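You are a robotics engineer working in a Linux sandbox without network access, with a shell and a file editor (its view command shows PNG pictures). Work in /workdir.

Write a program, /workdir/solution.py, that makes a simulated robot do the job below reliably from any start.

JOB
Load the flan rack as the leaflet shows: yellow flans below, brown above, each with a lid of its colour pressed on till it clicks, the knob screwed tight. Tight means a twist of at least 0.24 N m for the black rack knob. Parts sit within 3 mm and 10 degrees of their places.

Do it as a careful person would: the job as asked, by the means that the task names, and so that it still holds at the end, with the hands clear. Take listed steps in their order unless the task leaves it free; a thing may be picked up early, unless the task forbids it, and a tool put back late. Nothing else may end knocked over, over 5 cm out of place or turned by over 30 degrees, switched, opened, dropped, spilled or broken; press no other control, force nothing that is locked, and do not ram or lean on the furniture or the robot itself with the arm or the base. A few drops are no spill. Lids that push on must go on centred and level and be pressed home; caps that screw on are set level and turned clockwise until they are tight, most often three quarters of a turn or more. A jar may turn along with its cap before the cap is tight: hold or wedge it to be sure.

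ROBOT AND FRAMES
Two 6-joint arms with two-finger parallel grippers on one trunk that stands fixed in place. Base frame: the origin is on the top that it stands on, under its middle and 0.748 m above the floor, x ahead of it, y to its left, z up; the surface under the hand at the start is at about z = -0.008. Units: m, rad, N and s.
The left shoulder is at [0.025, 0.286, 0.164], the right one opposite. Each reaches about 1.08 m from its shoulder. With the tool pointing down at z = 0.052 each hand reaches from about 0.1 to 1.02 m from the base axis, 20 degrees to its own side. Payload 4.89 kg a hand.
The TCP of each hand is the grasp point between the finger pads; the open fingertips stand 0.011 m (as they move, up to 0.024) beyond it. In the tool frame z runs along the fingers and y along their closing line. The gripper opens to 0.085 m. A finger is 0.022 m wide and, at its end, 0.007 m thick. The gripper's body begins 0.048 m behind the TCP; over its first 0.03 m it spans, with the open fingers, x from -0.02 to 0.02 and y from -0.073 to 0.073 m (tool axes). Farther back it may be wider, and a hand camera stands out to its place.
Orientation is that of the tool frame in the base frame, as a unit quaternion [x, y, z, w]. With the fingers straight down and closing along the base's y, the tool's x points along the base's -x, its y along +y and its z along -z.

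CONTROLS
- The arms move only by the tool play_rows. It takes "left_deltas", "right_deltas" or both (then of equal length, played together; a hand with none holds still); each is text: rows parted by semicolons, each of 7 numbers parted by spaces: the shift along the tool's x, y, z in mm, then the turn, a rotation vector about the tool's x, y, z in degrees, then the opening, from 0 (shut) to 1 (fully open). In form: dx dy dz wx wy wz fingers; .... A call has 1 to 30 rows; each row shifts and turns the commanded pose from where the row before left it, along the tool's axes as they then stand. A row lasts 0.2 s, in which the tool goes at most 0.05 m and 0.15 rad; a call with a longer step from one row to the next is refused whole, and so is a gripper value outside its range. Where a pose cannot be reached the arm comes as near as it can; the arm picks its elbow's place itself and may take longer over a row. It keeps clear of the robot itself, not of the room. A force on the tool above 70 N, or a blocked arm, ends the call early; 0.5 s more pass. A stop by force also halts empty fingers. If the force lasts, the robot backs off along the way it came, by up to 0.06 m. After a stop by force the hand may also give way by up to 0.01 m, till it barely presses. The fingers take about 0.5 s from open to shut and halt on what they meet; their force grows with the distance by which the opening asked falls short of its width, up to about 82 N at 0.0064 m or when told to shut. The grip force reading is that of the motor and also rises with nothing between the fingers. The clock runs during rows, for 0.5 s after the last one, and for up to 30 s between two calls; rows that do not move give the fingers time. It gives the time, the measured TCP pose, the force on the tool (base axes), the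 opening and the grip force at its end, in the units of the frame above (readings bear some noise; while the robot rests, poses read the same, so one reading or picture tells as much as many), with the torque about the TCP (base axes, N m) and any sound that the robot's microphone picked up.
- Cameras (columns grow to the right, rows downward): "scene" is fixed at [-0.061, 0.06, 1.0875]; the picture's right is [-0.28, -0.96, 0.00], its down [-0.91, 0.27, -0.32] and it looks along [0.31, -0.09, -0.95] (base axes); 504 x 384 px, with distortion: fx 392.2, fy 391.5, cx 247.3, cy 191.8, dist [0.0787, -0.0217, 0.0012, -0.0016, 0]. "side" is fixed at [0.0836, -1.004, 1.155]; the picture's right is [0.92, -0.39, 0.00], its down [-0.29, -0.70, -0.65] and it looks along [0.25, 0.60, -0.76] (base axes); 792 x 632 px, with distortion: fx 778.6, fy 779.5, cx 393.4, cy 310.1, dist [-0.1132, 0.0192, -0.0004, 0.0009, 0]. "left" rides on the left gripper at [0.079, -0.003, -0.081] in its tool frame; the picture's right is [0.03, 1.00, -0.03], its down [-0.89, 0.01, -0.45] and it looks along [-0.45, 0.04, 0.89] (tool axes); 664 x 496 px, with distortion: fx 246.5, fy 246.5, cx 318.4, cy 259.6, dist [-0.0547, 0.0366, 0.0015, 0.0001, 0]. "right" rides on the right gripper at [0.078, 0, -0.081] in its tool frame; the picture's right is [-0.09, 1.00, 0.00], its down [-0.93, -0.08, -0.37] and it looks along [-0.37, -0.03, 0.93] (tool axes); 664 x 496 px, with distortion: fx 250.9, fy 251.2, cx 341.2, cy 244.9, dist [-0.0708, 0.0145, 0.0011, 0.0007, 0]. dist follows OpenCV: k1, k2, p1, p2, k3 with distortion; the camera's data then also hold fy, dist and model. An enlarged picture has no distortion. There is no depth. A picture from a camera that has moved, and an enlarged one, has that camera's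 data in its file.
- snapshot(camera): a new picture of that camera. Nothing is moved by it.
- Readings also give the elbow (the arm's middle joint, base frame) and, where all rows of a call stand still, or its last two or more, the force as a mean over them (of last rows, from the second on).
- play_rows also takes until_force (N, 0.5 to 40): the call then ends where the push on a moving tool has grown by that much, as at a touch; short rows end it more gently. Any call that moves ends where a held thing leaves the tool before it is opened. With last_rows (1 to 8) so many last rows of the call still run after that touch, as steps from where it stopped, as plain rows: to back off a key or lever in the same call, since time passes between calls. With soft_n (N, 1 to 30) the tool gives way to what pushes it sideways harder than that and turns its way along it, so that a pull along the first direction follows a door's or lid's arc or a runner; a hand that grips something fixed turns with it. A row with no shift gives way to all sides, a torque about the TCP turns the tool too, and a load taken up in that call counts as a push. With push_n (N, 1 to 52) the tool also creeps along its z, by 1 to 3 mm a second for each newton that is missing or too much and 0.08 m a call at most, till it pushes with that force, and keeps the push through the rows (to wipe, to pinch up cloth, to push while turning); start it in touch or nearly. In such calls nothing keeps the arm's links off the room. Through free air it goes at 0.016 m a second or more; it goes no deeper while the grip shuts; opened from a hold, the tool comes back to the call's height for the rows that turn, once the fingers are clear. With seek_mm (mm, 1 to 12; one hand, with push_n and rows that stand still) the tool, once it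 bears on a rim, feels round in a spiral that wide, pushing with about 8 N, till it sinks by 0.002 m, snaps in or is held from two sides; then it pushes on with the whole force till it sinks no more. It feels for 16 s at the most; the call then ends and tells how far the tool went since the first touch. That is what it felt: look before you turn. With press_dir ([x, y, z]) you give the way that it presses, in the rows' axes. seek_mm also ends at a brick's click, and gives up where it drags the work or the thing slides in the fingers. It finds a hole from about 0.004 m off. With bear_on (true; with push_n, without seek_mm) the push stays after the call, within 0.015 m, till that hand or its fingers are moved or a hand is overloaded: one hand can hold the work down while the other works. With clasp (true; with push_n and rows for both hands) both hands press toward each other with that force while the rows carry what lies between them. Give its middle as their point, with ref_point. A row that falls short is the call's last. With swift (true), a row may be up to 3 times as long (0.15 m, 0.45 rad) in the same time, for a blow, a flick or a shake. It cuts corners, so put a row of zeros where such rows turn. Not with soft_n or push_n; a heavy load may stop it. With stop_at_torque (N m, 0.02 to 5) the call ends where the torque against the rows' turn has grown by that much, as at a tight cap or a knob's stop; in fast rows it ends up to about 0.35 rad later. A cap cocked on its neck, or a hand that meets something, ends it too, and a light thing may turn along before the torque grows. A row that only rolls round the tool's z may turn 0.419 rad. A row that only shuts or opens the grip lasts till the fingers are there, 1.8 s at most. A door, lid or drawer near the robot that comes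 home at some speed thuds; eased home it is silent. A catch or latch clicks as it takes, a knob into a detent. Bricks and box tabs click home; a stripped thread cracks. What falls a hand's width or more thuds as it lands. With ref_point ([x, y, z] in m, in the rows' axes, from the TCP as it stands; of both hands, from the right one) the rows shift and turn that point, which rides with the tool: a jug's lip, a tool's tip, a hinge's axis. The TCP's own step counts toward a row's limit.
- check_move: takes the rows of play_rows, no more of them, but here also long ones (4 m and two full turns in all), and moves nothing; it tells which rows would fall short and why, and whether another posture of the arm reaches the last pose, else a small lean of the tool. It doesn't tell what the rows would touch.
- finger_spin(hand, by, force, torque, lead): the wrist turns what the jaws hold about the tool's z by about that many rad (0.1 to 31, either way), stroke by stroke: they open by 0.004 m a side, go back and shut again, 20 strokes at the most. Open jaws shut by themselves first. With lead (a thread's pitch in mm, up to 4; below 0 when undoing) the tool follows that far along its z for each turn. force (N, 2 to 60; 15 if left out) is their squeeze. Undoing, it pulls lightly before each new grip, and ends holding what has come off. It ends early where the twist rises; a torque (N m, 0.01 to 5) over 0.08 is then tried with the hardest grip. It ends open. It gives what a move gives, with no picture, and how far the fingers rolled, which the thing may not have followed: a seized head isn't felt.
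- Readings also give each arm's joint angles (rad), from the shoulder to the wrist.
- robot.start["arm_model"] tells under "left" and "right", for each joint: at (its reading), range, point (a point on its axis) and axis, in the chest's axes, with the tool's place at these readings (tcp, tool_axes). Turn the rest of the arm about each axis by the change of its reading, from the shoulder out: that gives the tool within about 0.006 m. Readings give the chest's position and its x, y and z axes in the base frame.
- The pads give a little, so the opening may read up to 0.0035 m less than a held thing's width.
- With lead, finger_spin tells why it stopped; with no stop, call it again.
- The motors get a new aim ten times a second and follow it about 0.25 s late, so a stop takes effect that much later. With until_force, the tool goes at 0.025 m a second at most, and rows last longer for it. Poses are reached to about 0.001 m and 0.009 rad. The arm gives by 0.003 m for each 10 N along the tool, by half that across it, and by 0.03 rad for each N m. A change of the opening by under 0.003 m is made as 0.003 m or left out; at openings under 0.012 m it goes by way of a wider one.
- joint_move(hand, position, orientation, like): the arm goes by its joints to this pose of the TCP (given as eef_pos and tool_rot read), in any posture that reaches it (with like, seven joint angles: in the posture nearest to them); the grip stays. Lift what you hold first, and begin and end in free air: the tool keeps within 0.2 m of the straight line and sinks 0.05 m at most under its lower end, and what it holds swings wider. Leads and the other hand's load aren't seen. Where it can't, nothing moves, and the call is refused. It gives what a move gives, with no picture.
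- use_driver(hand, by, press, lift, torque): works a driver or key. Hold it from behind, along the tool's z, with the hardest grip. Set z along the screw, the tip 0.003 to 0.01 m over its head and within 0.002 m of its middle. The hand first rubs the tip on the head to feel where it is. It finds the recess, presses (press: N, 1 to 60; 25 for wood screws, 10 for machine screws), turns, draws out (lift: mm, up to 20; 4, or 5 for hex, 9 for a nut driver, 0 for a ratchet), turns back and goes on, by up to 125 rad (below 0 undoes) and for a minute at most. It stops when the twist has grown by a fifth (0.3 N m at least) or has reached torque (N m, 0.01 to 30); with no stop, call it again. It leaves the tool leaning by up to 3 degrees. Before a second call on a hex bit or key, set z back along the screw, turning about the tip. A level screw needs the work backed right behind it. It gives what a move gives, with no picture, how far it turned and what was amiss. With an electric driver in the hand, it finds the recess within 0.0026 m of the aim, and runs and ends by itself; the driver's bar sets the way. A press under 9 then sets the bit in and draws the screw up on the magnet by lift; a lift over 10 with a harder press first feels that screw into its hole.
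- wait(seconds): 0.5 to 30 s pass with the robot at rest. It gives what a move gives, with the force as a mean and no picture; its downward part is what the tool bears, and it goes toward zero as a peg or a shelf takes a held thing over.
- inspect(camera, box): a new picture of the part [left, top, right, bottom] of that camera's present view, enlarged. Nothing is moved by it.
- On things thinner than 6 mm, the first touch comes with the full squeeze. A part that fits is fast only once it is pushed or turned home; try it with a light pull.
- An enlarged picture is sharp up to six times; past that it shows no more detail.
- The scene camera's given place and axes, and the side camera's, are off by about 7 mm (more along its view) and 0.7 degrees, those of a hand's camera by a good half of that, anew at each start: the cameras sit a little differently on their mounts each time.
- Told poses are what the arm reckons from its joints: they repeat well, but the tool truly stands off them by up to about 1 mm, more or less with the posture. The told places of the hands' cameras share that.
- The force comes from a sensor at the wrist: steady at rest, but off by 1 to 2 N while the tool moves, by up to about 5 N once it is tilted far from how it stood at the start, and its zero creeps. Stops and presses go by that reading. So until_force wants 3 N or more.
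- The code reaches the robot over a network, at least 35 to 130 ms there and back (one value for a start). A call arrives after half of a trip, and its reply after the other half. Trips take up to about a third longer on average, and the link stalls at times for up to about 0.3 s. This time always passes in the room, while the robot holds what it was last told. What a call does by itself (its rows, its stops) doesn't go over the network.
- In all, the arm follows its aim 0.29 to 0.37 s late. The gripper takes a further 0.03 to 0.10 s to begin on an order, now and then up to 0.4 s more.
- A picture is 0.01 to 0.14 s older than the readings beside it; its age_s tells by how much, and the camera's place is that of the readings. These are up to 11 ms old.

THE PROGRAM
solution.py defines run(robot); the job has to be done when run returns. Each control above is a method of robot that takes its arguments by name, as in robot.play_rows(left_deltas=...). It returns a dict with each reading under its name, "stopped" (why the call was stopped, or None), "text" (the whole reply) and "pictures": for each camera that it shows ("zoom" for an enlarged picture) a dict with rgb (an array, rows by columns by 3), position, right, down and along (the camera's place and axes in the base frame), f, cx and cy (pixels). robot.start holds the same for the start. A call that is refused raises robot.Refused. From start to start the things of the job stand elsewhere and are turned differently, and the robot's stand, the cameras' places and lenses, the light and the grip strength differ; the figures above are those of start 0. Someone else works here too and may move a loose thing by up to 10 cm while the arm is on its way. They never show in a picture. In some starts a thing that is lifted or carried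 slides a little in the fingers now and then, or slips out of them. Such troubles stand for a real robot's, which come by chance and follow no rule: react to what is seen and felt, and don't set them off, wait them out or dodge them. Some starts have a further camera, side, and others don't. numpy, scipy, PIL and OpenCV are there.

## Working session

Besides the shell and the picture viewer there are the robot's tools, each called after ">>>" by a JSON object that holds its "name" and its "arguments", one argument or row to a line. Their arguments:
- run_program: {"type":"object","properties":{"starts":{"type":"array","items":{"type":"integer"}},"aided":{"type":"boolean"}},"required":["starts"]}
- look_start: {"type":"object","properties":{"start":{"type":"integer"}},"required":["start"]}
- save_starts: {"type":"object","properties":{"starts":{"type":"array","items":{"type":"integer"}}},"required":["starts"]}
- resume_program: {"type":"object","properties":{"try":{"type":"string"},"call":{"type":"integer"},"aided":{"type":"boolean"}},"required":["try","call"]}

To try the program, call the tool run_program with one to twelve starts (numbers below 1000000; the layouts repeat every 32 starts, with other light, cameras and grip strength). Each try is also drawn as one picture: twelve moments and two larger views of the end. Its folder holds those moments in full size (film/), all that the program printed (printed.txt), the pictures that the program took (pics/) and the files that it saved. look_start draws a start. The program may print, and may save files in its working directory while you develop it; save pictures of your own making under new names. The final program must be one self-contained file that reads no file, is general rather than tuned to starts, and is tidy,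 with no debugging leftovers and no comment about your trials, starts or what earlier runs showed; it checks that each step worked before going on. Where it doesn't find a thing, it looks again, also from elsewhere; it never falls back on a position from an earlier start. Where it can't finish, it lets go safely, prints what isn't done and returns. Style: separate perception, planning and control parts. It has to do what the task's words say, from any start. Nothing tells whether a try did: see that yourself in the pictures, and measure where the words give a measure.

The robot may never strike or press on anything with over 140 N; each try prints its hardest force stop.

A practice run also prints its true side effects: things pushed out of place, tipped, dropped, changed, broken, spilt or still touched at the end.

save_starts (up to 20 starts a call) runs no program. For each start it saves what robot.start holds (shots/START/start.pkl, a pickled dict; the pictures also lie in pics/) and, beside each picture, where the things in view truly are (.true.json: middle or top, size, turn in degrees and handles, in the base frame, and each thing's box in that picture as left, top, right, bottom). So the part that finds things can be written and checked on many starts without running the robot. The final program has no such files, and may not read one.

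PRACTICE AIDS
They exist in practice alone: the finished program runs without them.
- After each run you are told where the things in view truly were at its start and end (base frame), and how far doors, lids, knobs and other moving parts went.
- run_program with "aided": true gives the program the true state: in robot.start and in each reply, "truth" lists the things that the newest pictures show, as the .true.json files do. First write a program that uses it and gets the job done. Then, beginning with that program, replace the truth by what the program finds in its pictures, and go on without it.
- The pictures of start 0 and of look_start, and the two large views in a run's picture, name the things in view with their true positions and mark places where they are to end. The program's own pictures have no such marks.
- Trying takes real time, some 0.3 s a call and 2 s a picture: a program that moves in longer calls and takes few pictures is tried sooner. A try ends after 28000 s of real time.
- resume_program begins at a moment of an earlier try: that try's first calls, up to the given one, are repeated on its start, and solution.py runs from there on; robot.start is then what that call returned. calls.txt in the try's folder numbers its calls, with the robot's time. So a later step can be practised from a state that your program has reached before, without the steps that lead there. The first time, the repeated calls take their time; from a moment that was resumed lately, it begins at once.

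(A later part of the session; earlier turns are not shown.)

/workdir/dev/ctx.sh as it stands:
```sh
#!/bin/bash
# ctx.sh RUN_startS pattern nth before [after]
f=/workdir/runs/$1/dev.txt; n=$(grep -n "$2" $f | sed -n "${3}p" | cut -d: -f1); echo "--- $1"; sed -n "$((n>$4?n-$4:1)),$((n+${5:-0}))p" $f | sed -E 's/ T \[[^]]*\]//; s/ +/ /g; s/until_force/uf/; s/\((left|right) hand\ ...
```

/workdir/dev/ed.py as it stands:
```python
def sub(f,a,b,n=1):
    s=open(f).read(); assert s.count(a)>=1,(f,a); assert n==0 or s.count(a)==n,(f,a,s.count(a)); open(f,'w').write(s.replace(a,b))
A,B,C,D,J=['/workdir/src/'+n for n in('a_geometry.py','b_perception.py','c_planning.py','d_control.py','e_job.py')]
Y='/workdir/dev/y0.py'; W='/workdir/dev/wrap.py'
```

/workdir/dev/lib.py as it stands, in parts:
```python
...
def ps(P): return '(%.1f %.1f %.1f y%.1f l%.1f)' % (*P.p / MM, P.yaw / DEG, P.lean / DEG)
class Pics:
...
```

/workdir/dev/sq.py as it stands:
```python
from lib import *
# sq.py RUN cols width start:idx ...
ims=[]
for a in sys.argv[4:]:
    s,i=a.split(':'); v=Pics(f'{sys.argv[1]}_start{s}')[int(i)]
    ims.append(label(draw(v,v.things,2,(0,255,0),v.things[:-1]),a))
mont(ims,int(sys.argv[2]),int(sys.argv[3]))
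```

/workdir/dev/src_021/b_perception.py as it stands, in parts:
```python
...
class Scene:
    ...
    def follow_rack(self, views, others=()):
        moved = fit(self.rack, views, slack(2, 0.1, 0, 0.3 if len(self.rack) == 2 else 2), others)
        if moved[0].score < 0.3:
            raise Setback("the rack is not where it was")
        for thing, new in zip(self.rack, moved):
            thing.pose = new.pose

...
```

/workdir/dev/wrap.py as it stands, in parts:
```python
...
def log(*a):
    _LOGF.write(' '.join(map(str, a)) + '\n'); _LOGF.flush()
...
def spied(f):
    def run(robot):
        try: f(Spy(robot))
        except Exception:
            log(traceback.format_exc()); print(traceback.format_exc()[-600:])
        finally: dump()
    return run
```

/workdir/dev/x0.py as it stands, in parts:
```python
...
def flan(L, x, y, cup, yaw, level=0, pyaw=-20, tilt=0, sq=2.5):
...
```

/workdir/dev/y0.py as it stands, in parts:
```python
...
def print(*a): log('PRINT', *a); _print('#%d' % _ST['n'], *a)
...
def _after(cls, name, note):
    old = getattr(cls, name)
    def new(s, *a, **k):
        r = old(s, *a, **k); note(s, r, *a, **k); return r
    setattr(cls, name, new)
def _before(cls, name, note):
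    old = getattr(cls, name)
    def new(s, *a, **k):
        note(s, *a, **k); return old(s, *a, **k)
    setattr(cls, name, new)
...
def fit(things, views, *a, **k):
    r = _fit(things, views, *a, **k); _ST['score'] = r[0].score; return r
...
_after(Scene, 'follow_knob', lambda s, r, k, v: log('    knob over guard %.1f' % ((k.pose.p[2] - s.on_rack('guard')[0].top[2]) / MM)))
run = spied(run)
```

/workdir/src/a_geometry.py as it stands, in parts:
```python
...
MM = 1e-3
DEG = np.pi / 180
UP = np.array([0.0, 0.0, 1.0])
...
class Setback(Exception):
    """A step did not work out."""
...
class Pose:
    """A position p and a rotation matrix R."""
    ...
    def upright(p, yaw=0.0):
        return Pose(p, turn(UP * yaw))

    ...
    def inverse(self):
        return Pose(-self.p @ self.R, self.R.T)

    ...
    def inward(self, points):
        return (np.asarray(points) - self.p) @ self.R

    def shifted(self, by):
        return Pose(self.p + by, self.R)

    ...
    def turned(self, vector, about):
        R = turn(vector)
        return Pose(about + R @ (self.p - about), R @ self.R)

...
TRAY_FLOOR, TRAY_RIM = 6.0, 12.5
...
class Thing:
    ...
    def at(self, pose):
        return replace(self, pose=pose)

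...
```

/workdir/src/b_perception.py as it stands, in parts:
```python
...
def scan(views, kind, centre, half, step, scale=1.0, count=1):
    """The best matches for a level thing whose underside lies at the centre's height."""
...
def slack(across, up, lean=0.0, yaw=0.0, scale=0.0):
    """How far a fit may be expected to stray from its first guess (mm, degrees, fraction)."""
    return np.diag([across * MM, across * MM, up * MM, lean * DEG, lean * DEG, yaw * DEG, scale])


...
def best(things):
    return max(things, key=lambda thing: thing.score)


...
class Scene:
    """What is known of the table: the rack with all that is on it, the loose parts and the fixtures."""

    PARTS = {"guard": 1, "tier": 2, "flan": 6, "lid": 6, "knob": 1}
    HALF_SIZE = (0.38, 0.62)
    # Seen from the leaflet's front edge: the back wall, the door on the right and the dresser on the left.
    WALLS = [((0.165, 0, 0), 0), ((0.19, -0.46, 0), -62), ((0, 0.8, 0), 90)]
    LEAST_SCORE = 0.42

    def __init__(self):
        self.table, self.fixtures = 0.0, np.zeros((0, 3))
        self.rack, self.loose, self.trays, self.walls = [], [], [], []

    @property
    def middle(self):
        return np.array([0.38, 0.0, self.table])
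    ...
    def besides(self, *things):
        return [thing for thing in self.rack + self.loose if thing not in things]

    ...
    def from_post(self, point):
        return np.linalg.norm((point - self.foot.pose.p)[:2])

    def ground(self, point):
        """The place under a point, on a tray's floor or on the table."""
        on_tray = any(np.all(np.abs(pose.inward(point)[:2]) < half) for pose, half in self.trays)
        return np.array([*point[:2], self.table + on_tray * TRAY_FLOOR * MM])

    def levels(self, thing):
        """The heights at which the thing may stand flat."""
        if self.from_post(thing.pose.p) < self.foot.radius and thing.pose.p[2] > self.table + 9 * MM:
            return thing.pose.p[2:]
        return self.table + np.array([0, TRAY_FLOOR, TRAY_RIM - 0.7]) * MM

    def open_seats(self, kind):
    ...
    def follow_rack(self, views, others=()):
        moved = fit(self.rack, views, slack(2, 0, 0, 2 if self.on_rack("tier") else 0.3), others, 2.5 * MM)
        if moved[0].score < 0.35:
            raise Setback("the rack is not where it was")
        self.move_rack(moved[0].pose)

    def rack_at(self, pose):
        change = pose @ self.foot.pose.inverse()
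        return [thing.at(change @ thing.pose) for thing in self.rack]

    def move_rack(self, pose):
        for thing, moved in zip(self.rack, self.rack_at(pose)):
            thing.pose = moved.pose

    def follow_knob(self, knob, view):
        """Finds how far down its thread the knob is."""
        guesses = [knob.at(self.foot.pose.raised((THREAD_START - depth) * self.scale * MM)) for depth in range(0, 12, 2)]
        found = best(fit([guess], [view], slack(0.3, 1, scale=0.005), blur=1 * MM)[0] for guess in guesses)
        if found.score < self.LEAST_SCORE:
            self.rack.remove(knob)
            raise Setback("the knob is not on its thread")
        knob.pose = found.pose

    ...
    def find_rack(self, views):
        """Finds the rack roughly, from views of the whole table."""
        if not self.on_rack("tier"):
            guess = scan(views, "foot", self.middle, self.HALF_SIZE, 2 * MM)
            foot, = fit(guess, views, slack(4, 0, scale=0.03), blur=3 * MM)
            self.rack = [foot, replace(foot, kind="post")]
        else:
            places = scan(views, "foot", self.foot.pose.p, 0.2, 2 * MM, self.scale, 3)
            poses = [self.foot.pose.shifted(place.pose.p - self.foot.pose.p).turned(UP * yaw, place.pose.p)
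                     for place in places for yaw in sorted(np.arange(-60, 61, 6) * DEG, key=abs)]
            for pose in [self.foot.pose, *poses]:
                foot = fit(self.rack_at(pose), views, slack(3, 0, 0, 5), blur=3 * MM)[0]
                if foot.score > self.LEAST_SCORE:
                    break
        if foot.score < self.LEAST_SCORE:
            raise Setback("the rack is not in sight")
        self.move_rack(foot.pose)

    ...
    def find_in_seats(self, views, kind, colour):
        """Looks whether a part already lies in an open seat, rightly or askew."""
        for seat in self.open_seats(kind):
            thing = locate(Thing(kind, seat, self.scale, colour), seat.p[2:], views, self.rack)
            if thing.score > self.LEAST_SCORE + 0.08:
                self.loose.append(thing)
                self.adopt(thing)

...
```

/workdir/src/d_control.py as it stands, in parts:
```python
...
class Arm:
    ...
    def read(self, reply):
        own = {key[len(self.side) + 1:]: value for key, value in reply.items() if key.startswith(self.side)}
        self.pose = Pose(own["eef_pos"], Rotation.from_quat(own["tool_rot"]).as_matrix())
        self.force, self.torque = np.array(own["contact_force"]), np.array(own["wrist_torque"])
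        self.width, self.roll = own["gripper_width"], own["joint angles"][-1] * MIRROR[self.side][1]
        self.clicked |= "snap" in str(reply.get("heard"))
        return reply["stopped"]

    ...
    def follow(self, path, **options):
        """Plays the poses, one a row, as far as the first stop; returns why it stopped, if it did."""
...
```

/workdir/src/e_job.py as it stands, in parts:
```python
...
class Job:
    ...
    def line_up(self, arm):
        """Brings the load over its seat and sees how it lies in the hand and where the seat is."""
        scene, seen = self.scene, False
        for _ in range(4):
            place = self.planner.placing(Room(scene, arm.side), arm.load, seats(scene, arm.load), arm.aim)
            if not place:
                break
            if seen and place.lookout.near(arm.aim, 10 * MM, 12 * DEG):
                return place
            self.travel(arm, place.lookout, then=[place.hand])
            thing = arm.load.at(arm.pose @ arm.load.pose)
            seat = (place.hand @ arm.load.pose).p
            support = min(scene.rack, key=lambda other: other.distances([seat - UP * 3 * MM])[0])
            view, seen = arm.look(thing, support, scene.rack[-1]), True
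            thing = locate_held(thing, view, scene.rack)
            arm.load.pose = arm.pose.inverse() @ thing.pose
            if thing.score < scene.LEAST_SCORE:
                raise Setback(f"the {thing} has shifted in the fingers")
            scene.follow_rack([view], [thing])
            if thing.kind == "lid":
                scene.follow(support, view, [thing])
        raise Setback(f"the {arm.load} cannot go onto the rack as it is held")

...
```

View /workdir/dev/m.png

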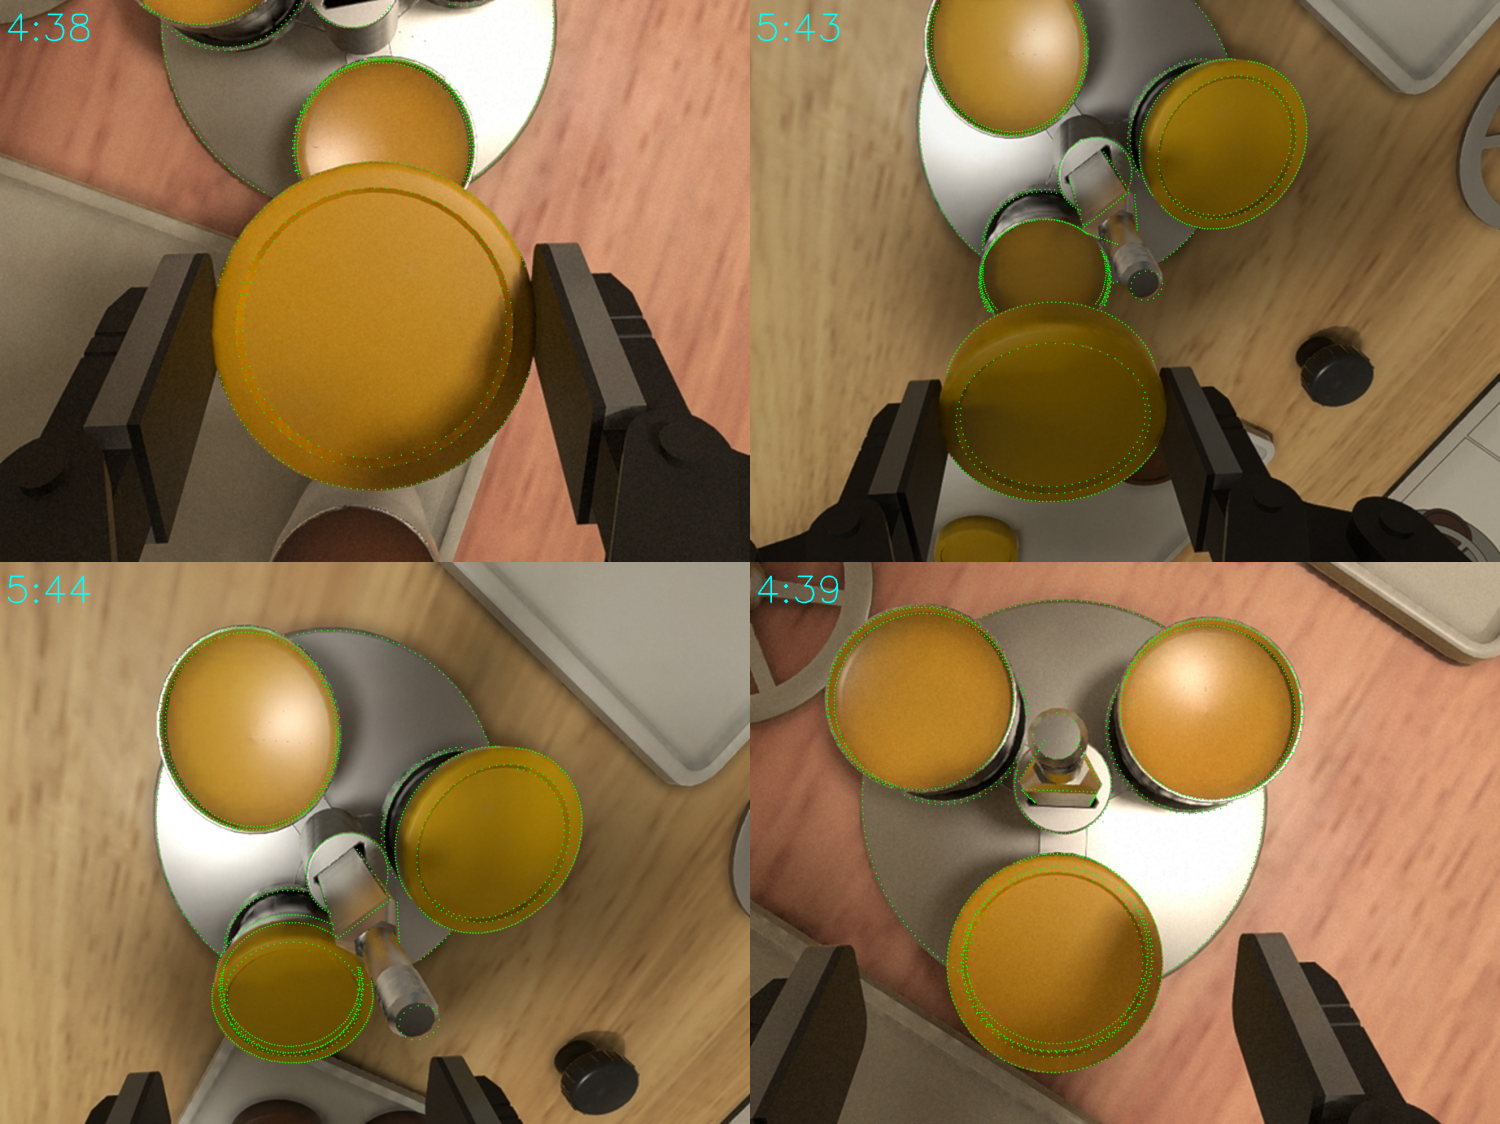

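```bash
cd /workdir/dev && cat > t33.py <<'E'
import glob,re,sys
for f in sorted(glob.glob(f'../runs/{sys.argv[1]}_*/dev.txt')):
    L=open(f).read().split('\n'); o=[]; pic=0; ctx=''
    for l in L:
        m=re.search(r' pic (\d+)',l)
        if m: pic=m[1]; ctx='pick'
        if l.startswith('    held'): ctx='support'
        if l.startswith('    rack'):
            if ctx!='support': ctx='rack'
            if not ' l0.0' in l: break
        m=re.match(r'    locate (.*) \(.* l(\S+)\).*score (\S+)',l)
        if m and float(m[2])>0 and ctx!='support' and float(m[3])>.42: o.append(f'{pic}:{ctx} {m[1].split()[-1]} {m[2]} {m[3]};')
    print(re.search(r'start(\d+)',f)[1],*o)
E
python t33.py 022; ./ctx.sh 022_start17 "no room" 1 8; ./ctx.sh 022_start4 "slipped" 1 4;  ./ctx.sh 022_start21 "slipped" 1 4; grep -h -c "seek_mm" ../runs/022_*/dev.txt | tr '\n' ' '; grep -h -A1 "locate.*lid.*score" ../runs/022_*/dev.txt | grep -B1 -E "STOCK|locate" | grep -c STOCK
```

```text
10 54:rack lid 11.4 0.44;
11
13
14 41:pick lid 6.4 0.93; 43:pick lid 8.0 0.87; 44:pick lid 7.6 0.82;
17 79:pick flan 13.8 0.72; 80:pick flan 13.8 0.82;
21 87:pick flan 13.0 0.71; 88:pick flan 13.0 0.82;
3
4 83:rack lid 13.7 0.44;
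5 44:rack lid 5.0 0.56; 59:rack lid 9.1 0.74;
7
8
9
--- 022_start17
#85 pic 24 left f231
#86 pic 25 left f1073
 locate yellow flan (235.6 245.6 2.8 y0.0 l0.0) moved [ 0. -0.37 5.8 ] dyaw 0.0 score 0.63 sc 1.017
 grasp yellow flan left (235.6 245.6 57.8 y40.0 t0.0) op 65 cl 8.8 cost 3.7
#88 t188 left=9 (235.4 246.0 122.8 y40.0 t0.2) F [ 0.2 0.4 -0.1] w65.1 g0 
#89 pic 26 left f231
#90 pic 27 left f1051
 locate yellow flan (235.7 246.0 -3.0 y0.0 l0.0) moved [ 0.06 0.35 -5.8 ] dyaw 0.0 score 0.68 sc 1.024
PRINT Setback: the fingers have no room round the yellow flan
--- 022_start4
 locate brown flan (317.4 396.7 3.8 y-0.0 l0.0) moved [0.17 0.01 0. ] dyaw 0.0 score 0.79 sc 1.012
#444 t916 left=1 (317.1 396.6 55.1 y-90.1 t0.2) F [0.6 0.2 2.5] w49.6 g22 
#445 t917 left=3 (316.9 396.5 69.7 y-90.1 t0.2) F [ 0.9 0.1 -1.4] w49.6 g22 
#447 t920 left=20 (373.5 253.1 133.2 y-65.2 t0.4) F [ 1. 0.5 -0.3] w47.7 g0 STOP<row 10 : the held thing left the tool; the commanded pose is now the measured one> 
PRINT Setback: the brown flan slipped out of the fingers
--- 022_start21
 locate yellow flan (333.7 336.1 -2.1 y0.0 l0.0) moved [0.06 0.32 0. ] dyaw 0.0 score 0.80 sc 0.966
#145 t297 left=1 (333.4 335.4 48.3 y-60.3 t0.2) F [-0.2 -0.2 0.6] w47.7 g17 
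#146 t299 left=3 (332.8 335.4 63.0 y-60.3 t0.2) F [ 0.4 -0.4 -1.3] w47.7 g16 
#148 t300 left=22 (341.0 323.3 142.5 y-59.3 t0.2) F [ 0.1 0. -0.2] w46.1 g0 STOP<row 5 : the held thing left the tool; the commanded pose is now the measured one> 
PRINT Setback: the yellow flan slipped out of the fingers
3 1 1 2 1 2 1 2 0 4 1 7 14
```

```bash
cd /workdir/dev && grep -E "POST|STOCK" ../runs/022_start17/dev.txt | head -2; grep -E "locate" ../runs/022_start17/dev.txt | head -16 | cut -c1-150; python - <<'E'
import glob,re
for f in sorted(glob.glob('/workdir/runs/022_*/dev.txt')):
    L=open(f).read(); o=[]
    for b in re.findall(r'POST \(.*? l0\.0\).*?STOCK',L,re.S):
        if b.count('POST')==1: o+=['%s %s/%s'%(m[0][0],m[1],m[2]) for m in re.findall(r'locate .*?(\w+) \(.* l(\S+)\).*score (\S+)',b)]+['|']
    print(re.search(r'start(\d+)',f)[1],*o)
E
python sq.py 022 3 600 17:25 17:27 5:57 5:58 5:59 10:53
```

```text
  POST (248.5 -28.3 -9.0 y12.7 l0.0) 1.020 0.65
  STOCK table -9.0 scale 1.020 trays 2 wall (666.4 -8.0 -9.0 y3.5 l0.0)
    locate tier (249.3 -28.3 2.8 y13.1 l0.0) moved [ 0.84 -0.05  0.  ] dyaw 0.4 score 0.12 sc 1.011
    locate tier (486.5 -373.4 -9.0 y75.1 l0.0) moved [-0.01 -0.52  0.  ] dyaw -0.1 score 0.69 sc 1.023
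    locate tier (486.5 -373.0 -9.0 y75.1 l0.0) moved [-0.01  0.34  0.  ] dyaw 0.0 score 0.64 sc 1.025
    locate tier (249.0 -28.3 2.6 y132.8 l0.0) moved [ 0.03 -0.17  0.  ] dyaw 0.0 score 0.63 sc 1.024
    locate yellow flan (235.6 245.8 2.8 y0.0 l0.0) moved [ 0.12 -0.64  5.8 ] dyaw 0.0 score 0.62 sc 1.018
    locate yellow flan (235.6 246.0 -3.0 y0.0 l0.0) moved [-0.02  0.23 -5.8 ] dyaw 0.0 score 0.68 sc 1.024
    locate yellow flan (235.6 245.6 2.8 y0.0 l0.0) moved [ 0.   -0.37  5.8 ] dyaw 0.0 score 0.63 sc 1.017
    locate yellow flan (235.7 246.0 -3.0 y0.0 l0.0) moved [ 0.06  0.35 -5.8 ] dyaw 0.0 score 0.68 sc 1.024
    locate yellow flan (225.6 20.1 6.8 y132.9 l0.0) moved [ 8.29 15.09  0.  ] dyaw 0.0 score 0.22 sc 1.018
    locate yellow flan (236.5 -71.4 6.8 y132.9 l0.0) moved [1.74 0.1  0.  ] dyaw 0.0 score 0.18 sc 1.022
    locate yellow flan (290.3 -19.1 6.8 y132.9 l0.0) moved [-1.88 -1.01  0.  ] dyaw 0.0 score 0.19 sc 1.029
    locate yellow flan (242.7 309.1 -3.0 y-0.0 l0.0) moved [ 0.05 -0.02  0.  ] dyaw 0.0 score 0.71 sc 1.029
    locate yellow flan (242.3 309.1 -3.0 y0.0 l0.0) moved [-0.39 -0.03  0.  ] dyaw 0.0 score 0.75 sc 1.025
    locate yellow flan (235.1 -72.0 8.1 y10.2 l0.0) moved [ 1.08 -0.59  0.  ] dyaw 0.0 score 0.49 sc 1.014
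    locate yellow flan (234.8 246.5 -3.0 y0.0 l0.0) moved [-0.57 -0.22  0.  ] dyaw 0.0 score 0.55 sc 1.034
    locate yellow flan (234.6 246.5 -3.0 y0.0 l0.0) moved [-0.29 -0.03  0.  ] dyaw 0.0 score 0.71 sc 1.027
10 t 0.0/0.13 | l 6.4/0.41 l 0.0/0.82 l 11.4/0.44 | l 6.2/0.41 l 0.0/0.82 l 0.0/0.58 |
11 t 0.0/0.10 | f 0.0/0.15 f 0.0/0.59 |
13 t 0.0/0.12 | t 0.0/0.11 |
14 t 0.0/0.09 |
17 t 0.0/0.12 | f 0.0/0.22 f 0.0/0.18 f 0.0/0.19 |
21 t 0.0/0.08 | t 0.0/0.09 | f 0.0/0.14 f 0.0/0.18 | l 0.0/0.73 l 11.9/0.30 l 11.1/0.37 |
3 t 0.0/0.09 | l 0.0/0.47 l 8.3/0.29 l 0.0/0.24 |
4 t 0.0/0.11 | l 4.2/0.37 l 6.8/0.40 l 0.0/0.72 | l 13.7/0.44 | f 0.0/0.15 f 0.0/0.54 f 0.0/0.17 |
5 t 0.0/0.12 | l 9.1/0.74 l 0.0/0.26 |
7 t 0.0/0.08 | l 3.6/0.37 l 0.0/0.54 | l 5.0/0.37 l 0.0/0.53 | l 0.0/0.61 |
8 t 0.0/0.08 |
9 t 0.0/0.13 | l 9.7/0.38 l 0.0/0.30 l 0.0/0.47 | l 8.2/0.37 l 0.0/0.27 | l 9.7/0.37 l 0.0/0.35 |
```

View /workdir/dev/m.png

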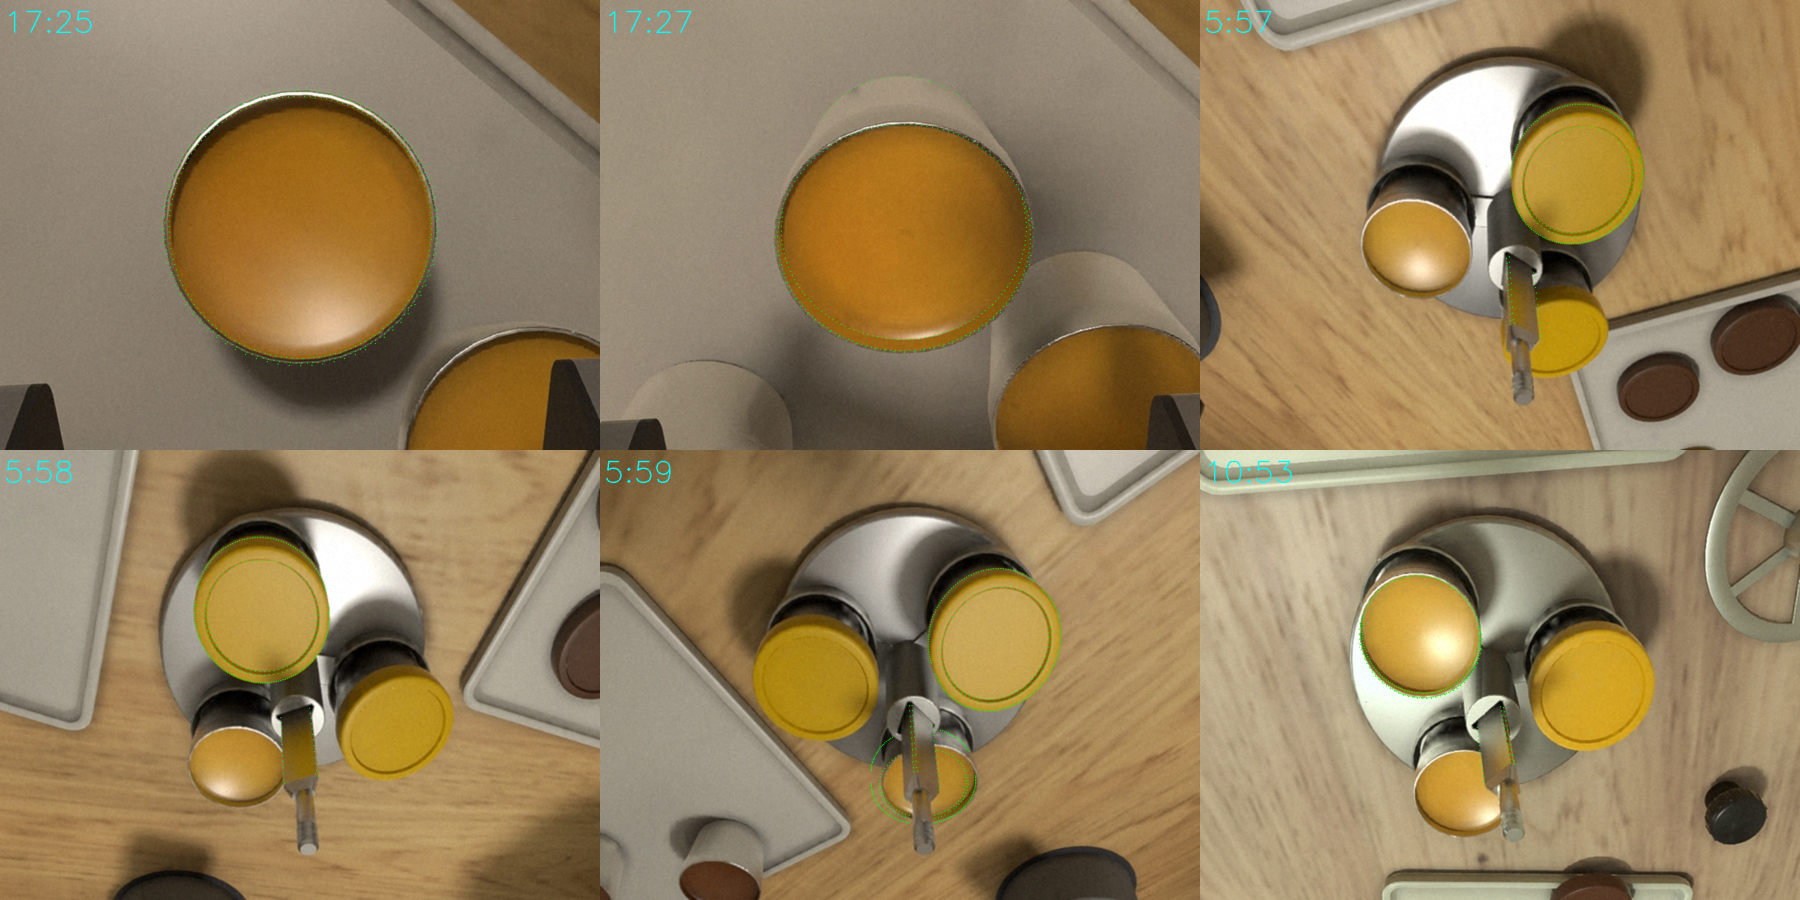

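```bash
cd /workdir/dev && grep -h -B1 "is not where it was" ../runs/02[012]_*/dev.txt | grep locate | grep -E "tier|knob|guard|lid" | cut -c1-140 | head -5; cat > e6.py <<'E'
from ed import *
sub(B,'''        change = pose @ self.foot.pose.inverse()
        return [thing.at(change @ thing.pose) for thing in self.rack]
''','''        foot = self.foot.pose
        return [thing.at(thing.pose.turned(UP * (pose.yaw - foot.yaw), foot.p).shifted(pose.p - foot.p))
                for thing in self.rack]
''')
sub(B,'''    def ground(self, point):
        """The place under a point, on a tray's floor or on the table."""
        on_tray = any(np.all(np.abs(pose.inward(point)[:2]) < half) for pose, half in self.trays)
        return np.array([*point[:2], self.table + on_tray * TRAY_FLOOR * MM])

    def levels(self, thing):
        """The heights at which the thing may stand flat."""
        if self.from_post(thing.pose.p) < self.foot.radius and thing.pose.p[2] > self.table + 9 * MM:
            return thing.pose.p[2:]
        return self.table + np.array([0, TRAY_FLOOR, TRAY_RIM - 0.7]) * MM
''','''    def inside_rim(self, point):
        """How far a point lies inside the rim of a tray."""
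        return max((np.min(half - np.abs(pose.inward(point)[:2])) for pose, half in self.trays), default=0)

    def ground(self, point):
        """The place under a point, on a tray's floor or on the table."""
        return np.array([*point[:2], self.table + (self.inside_rim(point) > 0) * TRAY_FLOOR * MM])

    def levels(self, thing):
        """The heights at which the thing may stand flat: as it is on other things, else on table, tray or rim."""
        point = thing.pose.p
        if point[2] - self.table > (9 if self.from_post(point) < self.foot.radius else 16) * MM:
            return point[2:]
        if len(self.trays) == 2 and abs(self.inside_rim(point)) > 20 * MM:
            return self.ground(point)[2:]
        return self.table + np.array([0, TRAY_FLOOR, TRAY_RIM - 0.7]) * MM
''')
sub(B,'LEAST_SCORE = 0.42','LEAST_SCORE = 0.38')
sub(B,'if thing.score > self.LEAST_SCORE + 0.08:','if thing.score > (0.52 if kind == "lid" else self.LEAST_SCORE):')
sub(B,'already lies in an open seat, rightly or askew."""','already lies in an open seat, maybe askew; a bare flan looks half like a lid."""')
sub(B,'if moved[0].score < 0.35:','if moved[0].score < 0.3:')
s=open(B).read()
a=s.index('            places = scan(views, "foot", self.foot'); b=s.index('        if foot.score < self.LEAST_SCORE:\n            raise Setback("the rack is not in sight")')
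s=s[:a]+'''            freedom = slack(3, 0, 0, 5)
            foot = fit(self.rack, views, freedom, blur=3 * MM)[0]
            if foot.score < self.LEAST_SCORE + 0.1:
                places = scan(views, "foot", foot.pose.p, 0.2, 2 * MM, self.scale, 2)
                poses = [Pose.upright(place.pose.p, yaw * DEG) for place, yaw in product(places, range(0, 360, 12))]
                foot = best([foot, *(fit(self.rack_at(pose), views, freedom, blur=3 * MM)[0] for pose in poses)])
'''+s[b:]
open(B,'w').write(s)
sub(B,'''    def follow_knob(self''','''    def follow_flan(self, flan, view, others):
        """Finds where a flan sits within the play of its cup."""
        flan.pose = fit([flan], [view], slack(0.7, 0), [*self.besides(flan), *others], 1.5 * MM)[0].pose

    def follow_knob(self''')
sub(J,'scene.follow(support, view, [thing])','scene.follow_flan(support, view, [thing])')
sub(Y,"run = spied(run)","""_before(Scene, 'follow_flan', lambda s, f, v, o: _ST.update(was=f.pose.p))
_after(Scene, 'follow_flan', lambda s, r, f, v, o: log('    flan moved', (f.pose.p - _ST['was']) / MM, '%.2f' % _ST['score']))
_after(Scene, 'find_rack', lambda s, r, v: log('  RACK', ps(s.foot.pose), '%.2f' % _ST['score']))
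run = spied(run)""")
E
python e6.py; cat > t34.py <<'E'
from lib import *
# loaded rack in later surveys: score at the right pose, and re-finding after a pretended move
for s in (4,5,7,10,11,21):
    P=Pics(f'022_start{s}'); L=open(f'../runs/022_start{s}/dev.txt').read(); z=float(re.search(r'STOCK table (\S+)',L)[1])*MM
    idx=[i for i in range(12,len(P)) if len(P.L[i]['things'])>=16 and P.L[i]['focal'][0]<300 and np.any(P.L[i]['dist'])][:10]
    V=[P[i] for i in idx]; T=V[0].things; S=Scene(); S.table=z; S.rack=[t for t in T if np.hypot(*(t.pose.p-T[0].pose.p)[:2])<.06]
    right=fit(S.rack,V,slack(3,0,0,5),blur=3*MM)[0]; was=S.foot.pose
    S.move_rack(Pose.upright(was.p+[.03,.04,0],was.yaw+.4)); wrong=fit(S.rack,V,slack(3,0,0,5),blur=3*MM)[0]; t0=time.time(); S.find_rack(V)
    print(s,len(S.rack),'%.2f %.2f'%(right.score,wrong.score),ps(was.inverse()@S.foot.pose),'%.0fs'%(time.time()-t0),flush=True)
E
export OMP_NUM_THREADS=1 OPENBLAS_NUM_THREADS=1; timeout 570 python t34.py
```

```text
    locate knob (424.6 -566.2 -12.4 y-0.4 l1.5) moved [5.43 1.26 2.88] dyaw -0.0 score 0.30
    locate brown lid (323.8 -484.3 -9.5 y-0.0 l0.0) moved [ 0.99  1.41 -0.04] dyaw 0.0 score 0.21
4 7 0.58 0.24 (0.5 -0.3 0.0 y-0.0 l0.0) 51s
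5 8 0.61 0.24 (0.5 0.3 0.0 y0.2 l0.0) 53s
7 8 0.56 0.26 (-0.1 -0.4 0.0 y-0.6 l0.1) 53s
10 7 0.62 0.26 (0.1 0.1 0.0 y-0.2 l0.0) 47s
11 12 0.58 0.25 (0.6 0.1 0.0 y0.4 l1.6) 104s
21 2 0.67 0.24 (0.3 -0.2 0.0 y-94.1 l0.0) 1s
```

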